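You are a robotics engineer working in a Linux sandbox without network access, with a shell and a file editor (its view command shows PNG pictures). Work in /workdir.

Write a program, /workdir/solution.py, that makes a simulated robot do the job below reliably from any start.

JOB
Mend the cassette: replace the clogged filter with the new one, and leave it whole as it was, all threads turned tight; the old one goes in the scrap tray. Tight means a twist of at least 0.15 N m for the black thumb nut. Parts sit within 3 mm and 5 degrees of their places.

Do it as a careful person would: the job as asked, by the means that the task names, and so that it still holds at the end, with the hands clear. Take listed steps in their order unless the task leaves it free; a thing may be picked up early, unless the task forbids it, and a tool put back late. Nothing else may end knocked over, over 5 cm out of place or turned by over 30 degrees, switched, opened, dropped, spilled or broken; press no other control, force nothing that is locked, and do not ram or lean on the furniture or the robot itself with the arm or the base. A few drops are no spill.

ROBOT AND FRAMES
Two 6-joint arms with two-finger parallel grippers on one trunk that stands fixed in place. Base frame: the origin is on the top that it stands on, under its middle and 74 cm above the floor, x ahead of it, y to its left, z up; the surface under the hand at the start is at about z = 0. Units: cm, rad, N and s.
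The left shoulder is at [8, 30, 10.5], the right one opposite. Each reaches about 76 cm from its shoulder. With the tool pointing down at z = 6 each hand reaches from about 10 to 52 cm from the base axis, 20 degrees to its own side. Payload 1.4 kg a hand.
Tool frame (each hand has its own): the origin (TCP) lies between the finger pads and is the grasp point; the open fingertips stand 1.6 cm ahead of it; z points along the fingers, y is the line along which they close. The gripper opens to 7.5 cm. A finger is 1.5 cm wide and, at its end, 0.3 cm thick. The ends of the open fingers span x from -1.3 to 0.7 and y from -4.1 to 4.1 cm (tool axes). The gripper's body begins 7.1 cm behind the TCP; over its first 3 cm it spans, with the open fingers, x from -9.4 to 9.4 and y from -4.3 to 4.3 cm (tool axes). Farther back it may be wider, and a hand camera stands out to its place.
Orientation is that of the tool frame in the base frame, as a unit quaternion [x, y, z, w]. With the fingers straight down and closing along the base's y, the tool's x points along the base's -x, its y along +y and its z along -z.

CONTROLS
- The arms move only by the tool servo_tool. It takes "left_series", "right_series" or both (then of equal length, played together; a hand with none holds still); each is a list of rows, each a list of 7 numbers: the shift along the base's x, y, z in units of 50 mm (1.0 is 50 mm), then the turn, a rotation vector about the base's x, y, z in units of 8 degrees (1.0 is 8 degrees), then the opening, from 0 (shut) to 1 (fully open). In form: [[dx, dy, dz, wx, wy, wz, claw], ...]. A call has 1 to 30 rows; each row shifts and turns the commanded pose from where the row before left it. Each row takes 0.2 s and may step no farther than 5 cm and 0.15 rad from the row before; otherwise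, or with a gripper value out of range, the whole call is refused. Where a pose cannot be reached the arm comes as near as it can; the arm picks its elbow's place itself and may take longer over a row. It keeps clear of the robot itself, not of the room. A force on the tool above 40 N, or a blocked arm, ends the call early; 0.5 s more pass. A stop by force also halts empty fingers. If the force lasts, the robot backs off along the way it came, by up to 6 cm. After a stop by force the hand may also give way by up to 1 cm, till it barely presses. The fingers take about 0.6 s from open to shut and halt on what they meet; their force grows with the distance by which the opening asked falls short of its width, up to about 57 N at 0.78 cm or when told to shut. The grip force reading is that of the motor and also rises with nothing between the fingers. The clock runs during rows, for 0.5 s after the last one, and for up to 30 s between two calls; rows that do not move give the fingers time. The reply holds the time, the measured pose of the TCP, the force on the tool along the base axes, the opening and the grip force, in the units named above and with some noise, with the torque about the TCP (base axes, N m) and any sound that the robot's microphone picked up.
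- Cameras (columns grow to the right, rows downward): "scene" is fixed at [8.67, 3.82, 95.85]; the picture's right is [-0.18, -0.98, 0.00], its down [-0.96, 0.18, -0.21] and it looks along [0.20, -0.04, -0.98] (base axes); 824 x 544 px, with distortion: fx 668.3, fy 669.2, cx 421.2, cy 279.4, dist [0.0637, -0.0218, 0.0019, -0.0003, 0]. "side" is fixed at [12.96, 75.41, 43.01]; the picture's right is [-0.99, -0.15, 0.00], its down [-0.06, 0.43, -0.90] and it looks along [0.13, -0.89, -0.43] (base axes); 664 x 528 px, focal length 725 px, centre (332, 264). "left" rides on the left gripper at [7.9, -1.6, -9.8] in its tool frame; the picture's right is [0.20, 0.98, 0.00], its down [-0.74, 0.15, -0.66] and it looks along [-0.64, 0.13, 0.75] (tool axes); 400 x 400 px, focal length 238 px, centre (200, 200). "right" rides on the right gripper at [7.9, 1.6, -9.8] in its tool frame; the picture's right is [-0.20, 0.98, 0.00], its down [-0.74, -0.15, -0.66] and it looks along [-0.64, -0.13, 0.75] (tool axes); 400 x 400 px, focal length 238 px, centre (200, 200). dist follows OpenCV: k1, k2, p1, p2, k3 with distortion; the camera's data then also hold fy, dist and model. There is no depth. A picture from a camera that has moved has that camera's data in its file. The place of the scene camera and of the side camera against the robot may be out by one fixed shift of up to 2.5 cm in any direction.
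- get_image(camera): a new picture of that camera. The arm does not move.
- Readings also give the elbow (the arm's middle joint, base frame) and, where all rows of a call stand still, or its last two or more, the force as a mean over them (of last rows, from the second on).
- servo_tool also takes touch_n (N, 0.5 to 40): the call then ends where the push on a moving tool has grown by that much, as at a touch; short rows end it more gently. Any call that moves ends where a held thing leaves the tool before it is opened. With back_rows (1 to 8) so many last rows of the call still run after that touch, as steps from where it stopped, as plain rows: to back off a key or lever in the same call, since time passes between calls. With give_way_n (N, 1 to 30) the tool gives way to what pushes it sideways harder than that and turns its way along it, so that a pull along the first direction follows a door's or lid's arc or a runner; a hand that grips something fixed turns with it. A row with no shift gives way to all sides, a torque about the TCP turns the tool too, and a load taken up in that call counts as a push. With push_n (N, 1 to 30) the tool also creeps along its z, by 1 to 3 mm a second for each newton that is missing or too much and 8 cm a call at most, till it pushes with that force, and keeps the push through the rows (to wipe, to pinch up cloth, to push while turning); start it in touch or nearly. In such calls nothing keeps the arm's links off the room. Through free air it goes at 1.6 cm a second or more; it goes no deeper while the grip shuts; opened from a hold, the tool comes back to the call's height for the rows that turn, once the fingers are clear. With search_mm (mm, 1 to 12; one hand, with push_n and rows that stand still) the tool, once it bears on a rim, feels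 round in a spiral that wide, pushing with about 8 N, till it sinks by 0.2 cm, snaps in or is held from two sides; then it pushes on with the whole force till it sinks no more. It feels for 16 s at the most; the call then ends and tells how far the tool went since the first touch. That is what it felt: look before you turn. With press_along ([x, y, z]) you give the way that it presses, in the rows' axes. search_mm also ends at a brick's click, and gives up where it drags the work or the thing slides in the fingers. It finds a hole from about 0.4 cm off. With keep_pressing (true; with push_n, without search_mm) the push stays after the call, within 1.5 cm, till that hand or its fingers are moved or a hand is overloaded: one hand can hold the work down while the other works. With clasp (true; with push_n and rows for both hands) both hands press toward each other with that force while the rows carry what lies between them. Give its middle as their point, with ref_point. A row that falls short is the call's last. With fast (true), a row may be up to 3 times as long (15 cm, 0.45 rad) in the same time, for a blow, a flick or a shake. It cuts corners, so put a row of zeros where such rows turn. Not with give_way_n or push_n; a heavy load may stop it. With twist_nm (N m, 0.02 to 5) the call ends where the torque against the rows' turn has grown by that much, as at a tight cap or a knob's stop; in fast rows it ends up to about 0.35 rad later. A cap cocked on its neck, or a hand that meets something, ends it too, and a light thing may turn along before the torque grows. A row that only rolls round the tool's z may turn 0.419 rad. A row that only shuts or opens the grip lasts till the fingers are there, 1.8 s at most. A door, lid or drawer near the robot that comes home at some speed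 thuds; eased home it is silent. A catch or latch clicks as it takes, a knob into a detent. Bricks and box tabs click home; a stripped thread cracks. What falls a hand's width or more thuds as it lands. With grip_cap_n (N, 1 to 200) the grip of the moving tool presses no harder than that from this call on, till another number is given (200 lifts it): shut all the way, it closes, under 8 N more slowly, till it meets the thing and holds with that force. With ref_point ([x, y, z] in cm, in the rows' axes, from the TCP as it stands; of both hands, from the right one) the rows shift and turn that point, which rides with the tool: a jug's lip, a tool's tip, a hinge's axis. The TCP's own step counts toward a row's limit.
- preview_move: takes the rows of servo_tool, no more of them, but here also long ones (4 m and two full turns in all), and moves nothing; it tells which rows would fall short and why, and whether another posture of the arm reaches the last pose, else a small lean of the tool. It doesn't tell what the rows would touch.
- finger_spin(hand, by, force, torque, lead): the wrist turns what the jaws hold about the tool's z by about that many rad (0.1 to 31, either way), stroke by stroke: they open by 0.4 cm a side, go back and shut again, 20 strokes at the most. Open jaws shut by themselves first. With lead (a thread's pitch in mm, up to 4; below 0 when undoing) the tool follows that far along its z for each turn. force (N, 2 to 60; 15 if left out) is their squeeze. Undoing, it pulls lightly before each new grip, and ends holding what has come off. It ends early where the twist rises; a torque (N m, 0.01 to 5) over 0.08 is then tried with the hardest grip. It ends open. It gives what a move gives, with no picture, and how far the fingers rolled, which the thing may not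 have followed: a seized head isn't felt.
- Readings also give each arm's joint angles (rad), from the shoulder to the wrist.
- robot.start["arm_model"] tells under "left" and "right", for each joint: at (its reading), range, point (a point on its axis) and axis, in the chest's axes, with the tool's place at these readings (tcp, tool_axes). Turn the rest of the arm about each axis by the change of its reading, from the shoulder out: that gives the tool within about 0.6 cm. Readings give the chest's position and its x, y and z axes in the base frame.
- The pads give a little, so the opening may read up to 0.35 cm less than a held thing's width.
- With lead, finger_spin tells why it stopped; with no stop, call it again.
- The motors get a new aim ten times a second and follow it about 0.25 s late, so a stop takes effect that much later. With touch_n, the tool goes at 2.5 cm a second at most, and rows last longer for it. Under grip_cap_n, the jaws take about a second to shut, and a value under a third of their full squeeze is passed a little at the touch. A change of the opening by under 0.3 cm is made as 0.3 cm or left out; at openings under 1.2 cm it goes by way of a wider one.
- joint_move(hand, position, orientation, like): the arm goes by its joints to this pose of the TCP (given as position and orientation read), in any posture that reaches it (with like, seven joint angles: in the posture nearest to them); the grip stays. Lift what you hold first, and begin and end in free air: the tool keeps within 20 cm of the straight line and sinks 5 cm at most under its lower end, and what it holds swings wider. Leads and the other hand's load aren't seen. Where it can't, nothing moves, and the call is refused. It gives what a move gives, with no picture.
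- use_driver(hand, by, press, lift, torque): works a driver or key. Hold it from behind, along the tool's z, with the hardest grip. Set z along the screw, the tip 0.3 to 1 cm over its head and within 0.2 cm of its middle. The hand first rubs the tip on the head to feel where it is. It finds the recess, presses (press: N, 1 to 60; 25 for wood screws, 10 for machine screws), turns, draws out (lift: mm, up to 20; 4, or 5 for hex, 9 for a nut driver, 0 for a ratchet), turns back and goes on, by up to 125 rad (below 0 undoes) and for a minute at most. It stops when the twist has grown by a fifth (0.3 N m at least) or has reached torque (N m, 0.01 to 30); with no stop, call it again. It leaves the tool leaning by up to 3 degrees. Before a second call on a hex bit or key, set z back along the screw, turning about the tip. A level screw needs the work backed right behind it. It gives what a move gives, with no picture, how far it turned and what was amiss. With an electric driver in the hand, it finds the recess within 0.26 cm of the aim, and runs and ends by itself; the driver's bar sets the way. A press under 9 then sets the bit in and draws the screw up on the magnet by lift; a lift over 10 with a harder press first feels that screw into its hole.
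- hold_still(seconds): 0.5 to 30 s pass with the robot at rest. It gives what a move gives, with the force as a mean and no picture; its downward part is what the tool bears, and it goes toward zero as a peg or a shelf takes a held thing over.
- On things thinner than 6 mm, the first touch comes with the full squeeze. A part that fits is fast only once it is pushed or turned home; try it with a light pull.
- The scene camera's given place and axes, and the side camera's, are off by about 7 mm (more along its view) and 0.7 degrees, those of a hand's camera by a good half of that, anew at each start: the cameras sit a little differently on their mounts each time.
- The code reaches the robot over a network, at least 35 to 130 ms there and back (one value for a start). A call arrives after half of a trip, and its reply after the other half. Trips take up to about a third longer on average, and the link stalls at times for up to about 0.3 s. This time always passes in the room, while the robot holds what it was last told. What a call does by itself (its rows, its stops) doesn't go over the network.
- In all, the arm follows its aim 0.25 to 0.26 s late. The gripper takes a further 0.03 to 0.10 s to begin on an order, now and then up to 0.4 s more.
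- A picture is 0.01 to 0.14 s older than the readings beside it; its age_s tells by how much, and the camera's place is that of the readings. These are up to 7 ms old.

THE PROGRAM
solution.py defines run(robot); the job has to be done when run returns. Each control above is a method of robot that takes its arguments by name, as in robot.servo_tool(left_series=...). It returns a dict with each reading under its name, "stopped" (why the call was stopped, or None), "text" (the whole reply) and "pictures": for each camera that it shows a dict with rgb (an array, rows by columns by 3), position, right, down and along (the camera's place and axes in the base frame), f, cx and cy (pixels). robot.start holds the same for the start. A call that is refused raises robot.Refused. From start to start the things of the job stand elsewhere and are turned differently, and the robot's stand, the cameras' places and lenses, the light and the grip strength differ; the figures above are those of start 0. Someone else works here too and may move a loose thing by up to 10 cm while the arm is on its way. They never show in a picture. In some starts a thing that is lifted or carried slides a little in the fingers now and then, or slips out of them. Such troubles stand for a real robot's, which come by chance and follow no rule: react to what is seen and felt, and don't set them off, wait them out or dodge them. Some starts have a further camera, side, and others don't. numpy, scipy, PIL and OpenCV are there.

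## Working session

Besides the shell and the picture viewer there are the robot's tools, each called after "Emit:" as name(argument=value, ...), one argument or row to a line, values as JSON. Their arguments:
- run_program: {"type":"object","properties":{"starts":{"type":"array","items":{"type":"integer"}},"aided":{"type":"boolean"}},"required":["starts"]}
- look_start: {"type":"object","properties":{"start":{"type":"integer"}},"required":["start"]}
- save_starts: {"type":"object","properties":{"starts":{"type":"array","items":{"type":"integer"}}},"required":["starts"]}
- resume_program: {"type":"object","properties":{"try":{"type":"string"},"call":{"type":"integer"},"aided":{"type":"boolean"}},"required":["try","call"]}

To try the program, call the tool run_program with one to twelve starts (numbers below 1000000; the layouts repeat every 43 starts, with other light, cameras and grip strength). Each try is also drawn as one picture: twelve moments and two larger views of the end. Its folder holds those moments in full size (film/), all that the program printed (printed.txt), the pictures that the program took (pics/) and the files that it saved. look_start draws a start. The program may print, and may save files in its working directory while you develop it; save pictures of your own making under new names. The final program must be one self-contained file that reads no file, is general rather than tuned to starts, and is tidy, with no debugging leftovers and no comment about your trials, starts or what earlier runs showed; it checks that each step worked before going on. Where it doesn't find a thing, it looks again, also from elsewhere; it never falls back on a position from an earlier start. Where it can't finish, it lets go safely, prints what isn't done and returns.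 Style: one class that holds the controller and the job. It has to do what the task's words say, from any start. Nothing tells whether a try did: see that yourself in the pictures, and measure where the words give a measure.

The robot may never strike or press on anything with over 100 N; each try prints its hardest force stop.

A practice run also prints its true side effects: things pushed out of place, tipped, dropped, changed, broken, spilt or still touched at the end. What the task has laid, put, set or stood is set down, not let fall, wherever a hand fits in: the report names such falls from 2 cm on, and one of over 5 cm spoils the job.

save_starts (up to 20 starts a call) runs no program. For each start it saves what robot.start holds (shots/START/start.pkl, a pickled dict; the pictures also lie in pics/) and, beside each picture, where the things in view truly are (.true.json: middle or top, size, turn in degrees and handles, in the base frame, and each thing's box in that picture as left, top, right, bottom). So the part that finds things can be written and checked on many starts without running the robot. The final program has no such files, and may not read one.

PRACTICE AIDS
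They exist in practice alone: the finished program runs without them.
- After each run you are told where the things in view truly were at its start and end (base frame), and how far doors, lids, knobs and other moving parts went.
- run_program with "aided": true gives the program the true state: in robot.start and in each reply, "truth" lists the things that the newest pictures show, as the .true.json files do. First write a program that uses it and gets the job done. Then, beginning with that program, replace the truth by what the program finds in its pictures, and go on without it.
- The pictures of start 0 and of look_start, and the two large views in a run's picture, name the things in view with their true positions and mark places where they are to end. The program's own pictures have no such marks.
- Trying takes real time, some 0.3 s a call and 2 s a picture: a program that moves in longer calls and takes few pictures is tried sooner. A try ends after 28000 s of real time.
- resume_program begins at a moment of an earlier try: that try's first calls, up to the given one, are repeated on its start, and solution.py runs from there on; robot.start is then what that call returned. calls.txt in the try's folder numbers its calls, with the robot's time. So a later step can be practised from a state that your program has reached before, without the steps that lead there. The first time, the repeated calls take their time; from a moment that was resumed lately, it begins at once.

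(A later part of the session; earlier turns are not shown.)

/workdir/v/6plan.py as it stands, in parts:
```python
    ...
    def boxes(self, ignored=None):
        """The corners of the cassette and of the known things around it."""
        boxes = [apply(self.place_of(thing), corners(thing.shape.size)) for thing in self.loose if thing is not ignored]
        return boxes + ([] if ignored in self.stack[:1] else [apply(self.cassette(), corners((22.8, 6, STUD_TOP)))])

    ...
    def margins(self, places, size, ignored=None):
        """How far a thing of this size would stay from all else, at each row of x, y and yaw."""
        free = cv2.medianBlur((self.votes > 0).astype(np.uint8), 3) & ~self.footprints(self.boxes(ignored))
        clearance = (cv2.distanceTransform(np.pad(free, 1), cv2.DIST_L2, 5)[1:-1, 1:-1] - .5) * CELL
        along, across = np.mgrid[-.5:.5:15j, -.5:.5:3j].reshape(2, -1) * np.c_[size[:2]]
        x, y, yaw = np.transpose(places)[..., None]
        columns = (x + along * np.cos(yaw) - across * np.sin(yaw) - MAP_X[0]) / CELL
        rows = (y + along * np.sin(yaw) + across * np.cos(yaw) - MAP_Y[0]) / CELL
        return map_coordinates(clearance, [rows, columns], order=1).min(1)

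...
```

View /workdir/v/m0.png

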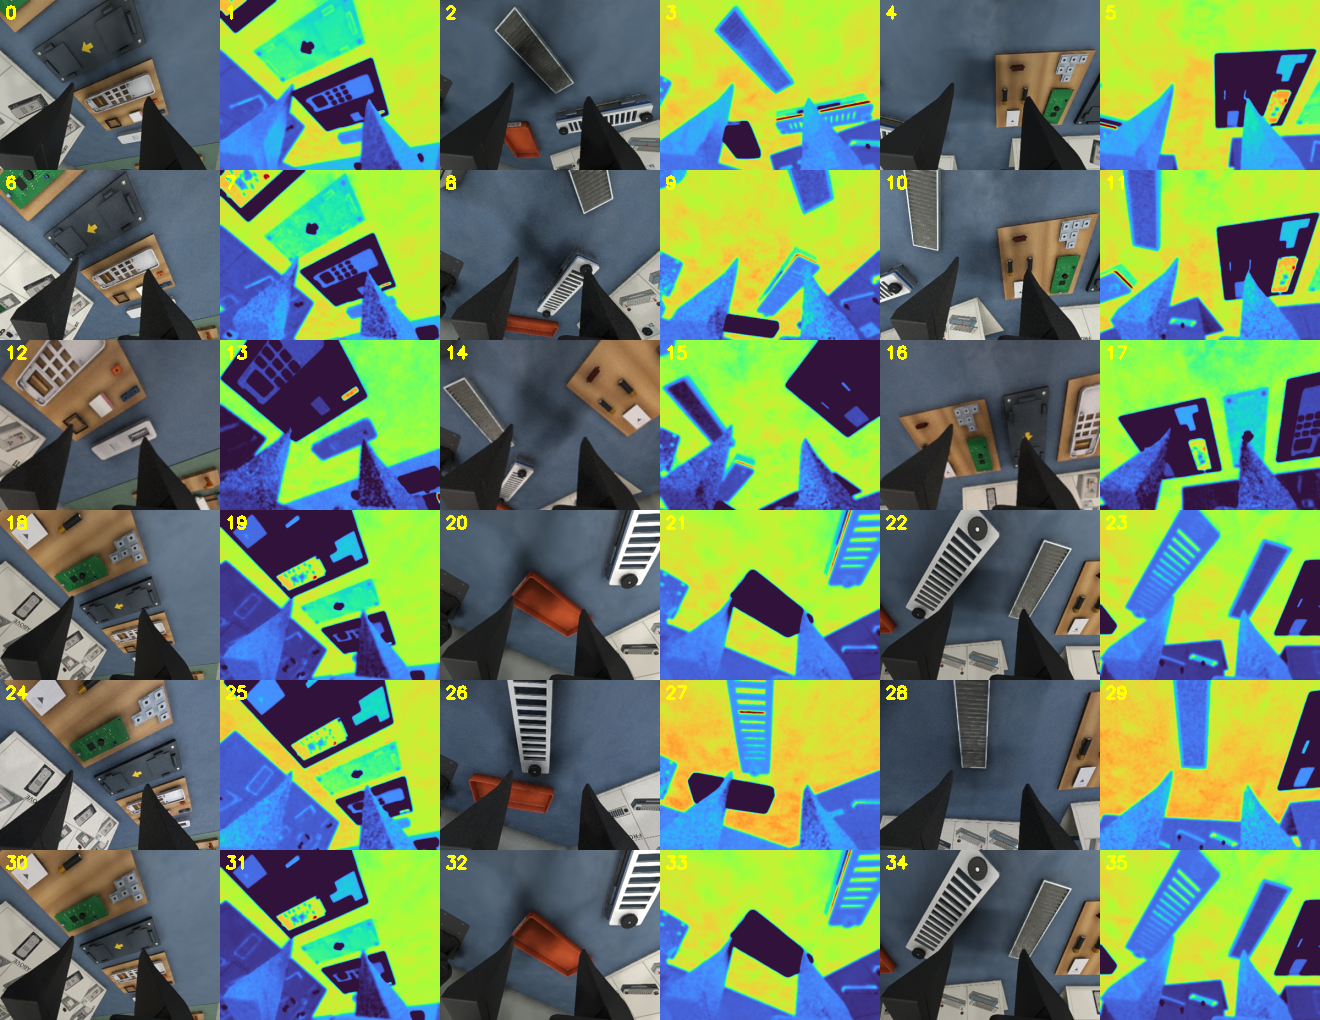

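```bash
cd /workdir/v; sed -i 's/\.reshape(2, -1) \* np.c_\[size\[:2\]\]/.reshape(2, -1) * np.reshape(size[:2], (2, 1))/' 6plan.py; sed -i 's/if ignored in self.stack\[:1\] else/if ignored is self.stack[0] else/' 6plan.py; timeout 570 python3 t15.py
```

```text
0 0s move 0 0deg to [  27.    0. -112.] | g 3.3 l x0.0 l0.00 | s 2.0 l x0.0 l0.00 | old r x0.0 l0.00 | new l x-1.7 l0.10
1 2s move 10 44deg to [  27.    1. -117.] l x0.0 l0.00 | g 3.1 l x0.0 l0.00 | s 1.9 r x0.0 l0.00 | old r x0.0 l0.00 | new l x0.0 l0.00
2 0s move 0 0deg to [ 23.  -5. -82.] | g 3.8 r x0.0 l0.00 | s 3.3 l x0.0 l0.00 | old r x0.0 l0.00 | new l x0.0 l0.00
3 1s move 2 39deg to [  25.   -3. -117.] r x0.0 l0.00 | g 3.5 r x0.0 l0.00 | there is no room to put the screen down
4 0s move 4 15deg to [  32.    5. -111.] l x0.0 l0.00 | g 3.7 l x0.0 l0.00 | s 3.3 l x0.0 l0.00 | old r x0.0 l0.00 | new l x0.0 l0.10
5 0s move 2 -26deg to [ 21.   0. -77.] l x0.0 l0.00 | g 3.4 r x0.0 l0.00 | s 3.8 r x0.0 l0.00 | old l x0.0 l0.10 | new l x0.0 l0.00
6 1s move 7 -35deg to [  32.    5. -111.] l x0.0 l0.00 | g 3.8 l x0.0 l0.00 | s 1.9 r x0.0 l0.10 | old r x0.0 l0.00 | new l x0.0 l0.00
7 1s move 8 29deg to [ 34.  -4. -88.] r x0.0 l0.10 | g 3.7 r x0.0 l0.00 | s 3.2 r x0.0 l0.10 | old r x0.0 l0.00 | new r x0.0 l0.00
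8 1s move 18 9deg to [  23.   11. -100.] l x0.0 l0.00 | g 3.7 l x0.0 l0.00 | s 2.8 l x0.0 l0.00 | old r x0.0 l0.10 | new l x0.0 l0.00
9 0s move 0 15deg to [  24.   -1. -117.] r x0.0 l0.00 | g 2.7 r x0.0 l0.00 | s 2.7 r x0.0 l0.00 | old r x0.0 l0.00 | new l x0.0 l0.00
10 1s move 4 -26deg to [ 30.   3. -88.] r x0.0 l0.00 | g 3.1 l x0.0 l0.00 | s 2.3 r x0.0 l0.00 | old r x0.0 l0.00 | new l x0.0 l0.00
11 0s move 0 0deg to [ 24.  -1. -77.] | g 3.1 r x0.0 l0.00 | s 2.8 l x0.0 l0.00 | old r x0.0 l0.00 | new l x0.0 l0.00
12 1s move 3 -32deg to [ 19.   2. -83.] l x0.0 l0.00 | g 4.1 l x0.0 l0.00 | s 1.2 r x0.0 l0.00 | old r x0.0 l0.00 | new l x0.0 l0.00
13 0s move 5 -19deg to [  31.    4. -100.] l x0.0 l0.00 | g 4.0 l x0.0 l0.00 | s 3.6 l x0.0 l0.10 | old r x0.0 l0.00 | new l x-4.7 l0.10
14 1s move 1 30deg to [  28.    2. -117.] l x0.0 l0.00 | g 4.1 l x0.0 l0.00 | s 2.4 r x0.0 l0.00 | old r x0.0 l0.00 | new l x0.0 l0.00
15 1s move 4 -39deg to [ 28.  -8. -60.] r x0.0 l0.00 | g 3.0 r x0.0 l0.00 | s 2.9 l x0.0 l0.10 | old r x0.0 l0.00 | new l x0.0 l0.10
16 1s move 5 11deg to [ 20.   4. -88.] l x0.0 l0.00 | g 2.8 l x0.0 l0.00 | s 1.5 r x0.0 l0.00 | old r x0.0 l0.00 | new l x0.0 l0.00
17 2s move 2 3deg to [ 20.  -4. -94.] r x0.0 l0.00 | g 2.4 r x-6.4 l0.10 | s 1.5 r x0.0 l0.00 | old r x0.0 l0.00 | new l x0.0 l0.00
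18 1s move 0 0deg to [ 28.  -1. -69.] | g 3.7 l x0.0 l0.00 | s 3.1 r x0.0 l0.00 | old r x1.7 l0.10 | new l x0.0 l0.00
missing 19 scrap tray
19 2s move 15 -26deg to [ 30.  -3. -94.] r x0.0 l0.00 | g 4.0 r x0.0 l0.00 | there is no room to put the screen down
20 2s move 2 15deg to [ 21.  -5. -88.] r x0.0 l0.00 | g 4.6 r x0.0 l0.00 | s 1.5 l x0.0 l0.00 | old r x0.0 l0.00 | new l x0.0 l0.00
21 1s move 5 -55deg to [  23.   10. -100.] l x0.0 l0.00 | g 3.8 l x0.0 l0.00 | s 3.8 r x0.0 l0.10 | old l x0.0 l0.00 | new l x0.0 l0.00
22 1s move 6 -43deg to [ 27.  -2. -60.] r x0.0 l0.00 | g 3.3 r x0.0 l0.00 | s 3.7 l x0.0 l0.00 | old r x0.0 l0.00 | new l x0.0 l0.00
23 0s move 18 14deg to [ 27. -10. -71.] r x0.0 l0.00 | g 4.2 r x0.0 l0.00 | s 3.3 r x0.0 l0.00 | old r x0.0 l0.00 | new r x0.0 l0.00
24 1s move 6 -23deg to [  33.    5. -111.] l x0.0 l0.00 | g 3.5 l x0.0 l0.00 | s 2.7 l x0.0 l0.10 | old r x0.0 l0.10 | new l x0.0 l0.00
25 1s move 0 -45deg to [ 30.  -6. -60.] r x0.0 l0.00 | g 3.9 r x0.0 l0.00 | s 3.5 l x0.0 l0.10 | old r x0.0 l0.00 | new l x0.0 l0.00
missing 26 scrap tray
26 1s move 15 2deg to [ 30.  -7. -60.] r x0.0 l0.00 | g 3.9 r x0.0 l0.00 | s 3.4 l x0.0 l0.10 | old NONE | new r x-3.0 l0.10
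27 1s move 9 43deg to [ 31.  -4. -83.] r x0.0 l0.00 | g 3.3 r x0.0 l0.00 | s 3.1 l x0.0 l0.00 | old r x4.7 l0.25 | new l x0.0 l0.00
28 1s move 4 -36deg to [ 22.   0. -71.] l x0.0 l0.00 | g 3.9 l x0.0 l0.00 | s 2.7 r x2.3 l0.10 | old r x0.0 l0.00 | new l x0.0 l0.00
29 1s move 6 36deg to [  31.    6. -117.] l x0.0 l0.00 | g 4.0 l x0.0 l0.00 | s 3.2 l x0.0 l0.00 | old r x0.0 l0.10 | new l x0.0 l0.00
30 1s move 6 62deg to [ 23. -10. -77.] r x0.0 l0.00 | g 1.7 r x0.0 l0.00 | s 2.1 l x0.0 l0.10 | old r x1.7 l0.10 | new r x0.0 l0.00
31 1s move 2 -25deg to [ 25.   4. -65.] l x0.0 l0.00 | g 2.1 l x0.0 l0.00 | s 2.2 r x6.4 l0.10 | old r x0.0 l0.00 | new l x0.0 l0.00
32 1s move 0 0deg to [  24.   -5. -126.] | g 3.9 l x0.0 l0.00 | s 1.8 r x0.0 l0.00 | old r x0.0 l0.00 | new l x0.0 l0.00
33 1s move 0 0deg to [ 29.  -2. -97.] | g 3.9 r x0.0 l0.00 | s 1.9 r x0.0 l0.00 | old r x0.0 l0.00 | new l x0.0 l0.00
34 3s move 6 -10deg to [  32.    5. -111.] l x0.0 l0.00 | g 2.0 l x0.0 l0.00 | s 1.6 l x0.0 l0.00 | old r x0.0 l0.00 | new l x0.0 l0.00
35 2s move 2 28deg to [  27.   -1. -117.] r x0.0 l0.00 | g 2.7 r x0.0 l0.00 | there is no room to put the screen down
36 0s move 9 49deg to [  29.   -3. -100.] r x0.0 l0.00 | g 4.2 r x0.0 l0.00 | s 2.4 l x0.0 l0.00 | old r x0.0 l0.00 | new l x0.0 l0.00
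37 2s move 0 0deg to [  28.   -5. -108.] | g 3.2 r x0.0 l0.00 | there is no room to put the screen down
38 0s move 0 0deg to [ 18.   2. -77.] | g 3.9 l x0.0 l0.00 | s 3.1 r x0.0 l0.00 | old r x0.0 l0.00 | new r x0.0 l0.00
39 0s move 4 12deg to [ 31.  -6. -65.] r x0.0 l0.00 | g 3.9 r x0.0 l0.00 | s 2.9 r x0.0 l0.00 | old r x0.0 l0.00 | new r x0.0 l0.00
40 1s move 0 0deg to [ 33.  -4. -63.] | g 3.8 r x0.0 l0.00 | s 2.4 l x0.0 l0.10 | old r x0.0 l0.00 | new l x0.0 l0.10
41 0s move 8 44deg to [ 31.  -4. -83.] r x0.0 l0.00 | g 4.0 l x0.0 l0.00 | s 2.8 r x0.0 l0.00 | old r x4.7 l0.25 | new r x0.0 l0.10
42 0s move 4 -27deg to [ 25.  -5. -65.] r x0.0 l0.00 | g 2.8 l x0.0 l0.00 | s 2.2 l x0.0 l0.00 | old r x0.0 l0.00 | new l x0.0 l0.00
```

View /workdir/v/m0.png

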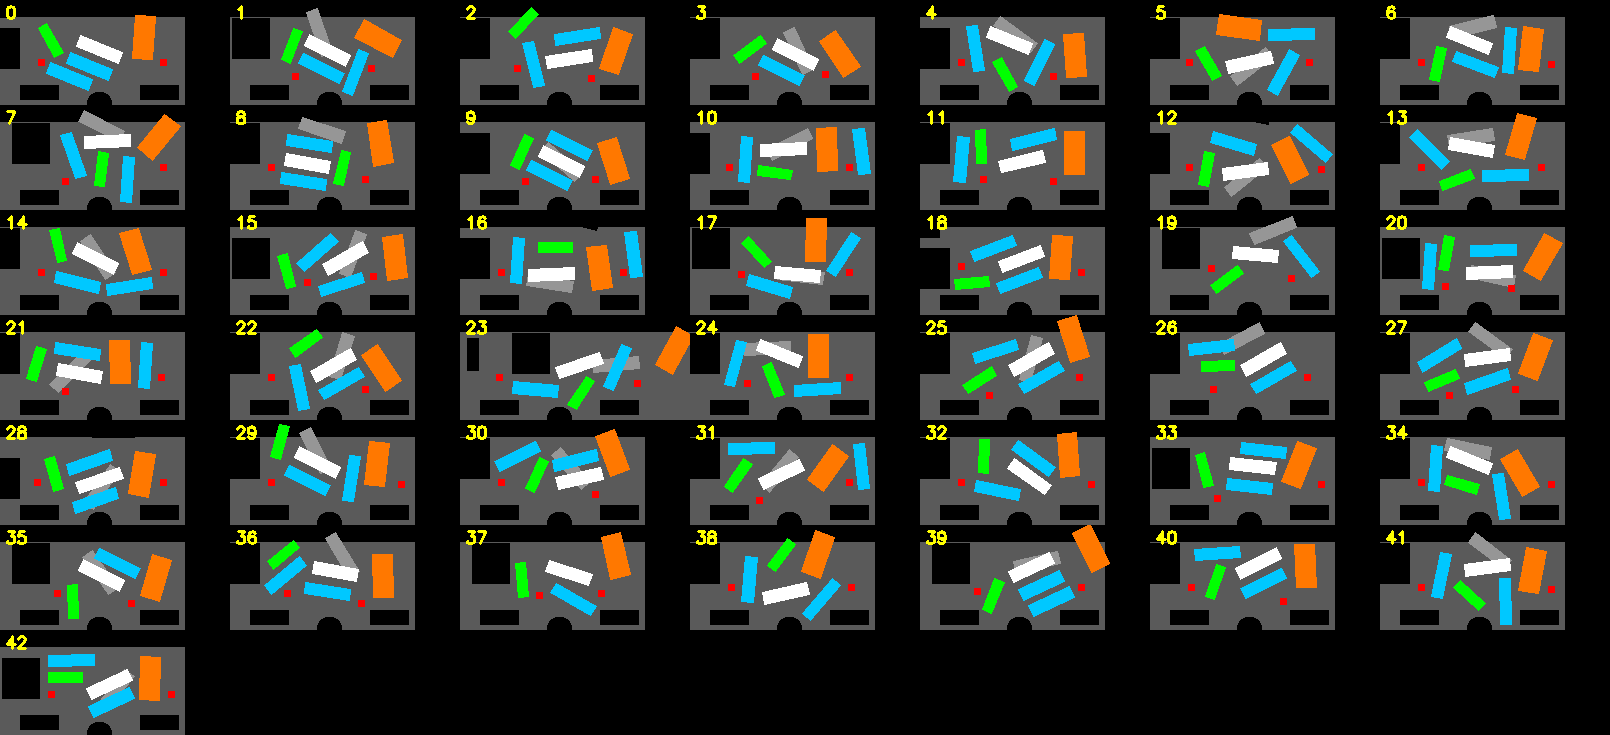

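```bash
cd /workdir; sed -n '553,566p' runs/019_start0/solution.py | cut -c1-220; grep -v stopped runs/019_start0/dbg.txt | cut -c1-110 | head -64
```

```text
        N=x.chain(h,q)[0];d=difference(N,C);C=N;R.append([*map(float,d[:3]/5),*map(float,np.degrees(d[3:])/8),0.0])
    return R
def exp(x):
    first=True
    for yaw,c in ((-112,(27,0)),(-45,(25,0)),(-150,(24,0)),(-15,(22,0))):
      W=flat(*c,np.radians(yaw));A=apply(W,(-10,0,0));B=apply(W,(10,0,0))
      for h,o,p,b in (('left','right',A,B),('right','left',B,A)):
        out=np.arctan2(*(b-p)[1::-1]);dbg('yaw',yaw,'turner',h,'roll towards holder %.0f'%np.degrees(x.roll_for(h,down(*p[:2],6,out))))
        for rel in (-120,-90,-60,-30,0,30,60,90,120):
            H=down(*b[:2],6.15,out+np.radians(rel))
            if x.room(o,H)<0: continue
            s=''
            for roll in np.arange(-1.9,1.91,.475):
                T=at_roll(x,h,p,6.15,roll);ra=rowsof(x,h,[T]);rb=rowsof(x,o,[H])
yaw -112 turner left roll towards holder -65
   holder   60   .    .    .    .    .    .    .    .    .  
   holder   90   .    0.1  .    .    .    .    .    .    .  
   holder  120   .    0.0  0.1  .    .    .    .    .    .  
yaw -112 turner right roll towards holder 15
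   holder -120   .    .    .    .    .    .    ?    ?    ?  
   holder  -90   .    .    .    .    .    .    ?    ?    ?  
   holder  -60   .    .    .    .    .    .    ?    ?    ?  
   holder  -30   .    .    .    .    .    .    ?    ?    ?  
   holder    0   .    .    .    .    .    0.0  ?    ?    ?  
yaw -45 turner left roll towards holder 15
   holder  -30   .    .    .    .    .    .    .    .    .  
   holder    0   .    .    .    .    .    .    .    .    .  
   holder   30   .    .    .    .    .    .    .    .    .  
   holder   60   .    .    .    .    .    .    .    .    .  
   holder   90   .    .    9.3  .    .    .    .    .    .  
   holder  120   .    .    9.5  9.0  8.6  5.0  .    .    .  
yaw -45 turner right roll towards holder 86
   holder -120   .    .    .    .    .    .    ?    ?    ?  
   holder  -90   .    .    .    .    .    .    ?    ?    ?  
   holder   60   .    .    .    .    .    .    ?    ?    ?  
   holder   90   .    .    .    .    9.4  9.5  ?    ?    ?  
   holder  120   .    .    .    .    9.0  9.1  ?    ?    ?  
yaw -150 turner left roll towards holder -100
   holder   90   .    .    .    .    .    .    .    .    .  
   holder  120   .    .    .    .    .    .    .    .    .  
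yaw -150 turner right roll towards holder -34
   holder -120   .    .    .    .    .    ?    ?    ?    ?  
   holder  -90   .    .    .    .    .    ?    ?    ?    ?  
   holder  -60   .    .    .    .    .    ?    ?    ?    ?  
   holder  -30   .    .    .    .    .    ?    ?    ?    ?  
   holder    0   .    .    .    .    .    ?    ?    ?    ?  
   holder   30   .    .    .    .    2.9  ?    ?    ?    ?  
yaw -15 turner left roll towards holder 55
   holder  -60   .    .   11.1  9.9  .    .    .    .    .  
   holder  -30   .    .   14.9 11.0  .    .    .    .    .  
   holder    0   .    .   15.2 14.6 10.6  .    .    .    .  
   holder   30   .    .   15.5 15.2 15.0 11.2  .    .    .  
   holder   60   .    .   15.8 15.5 15.3  .   11.2  .    .  
   holder   90  14.1 15.0 15.8 15.7 15.6 15.3 14.2 10.8  5.1
yaw -15 turner right roll towards holder 112
   holder -120   .    .    .    .    .    5.0  ?    ?    ?  
   holder    0   .    .    .    .    .   14.1  ?    ?    ?  
   holder   30   .    .    .    .    .   15.1  ?    ?    ?  
   holder   60  11.1 14.8 15.2 15.6 15.4 15.9  ?    ?    ?  
   holder   90   9.9 11.0 14.9 15.1 15.1 15.7  ?    ?    ?  
   holder  120   .    .   10.9 14.4 15.4 14.9  ?    ?    ?  
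```

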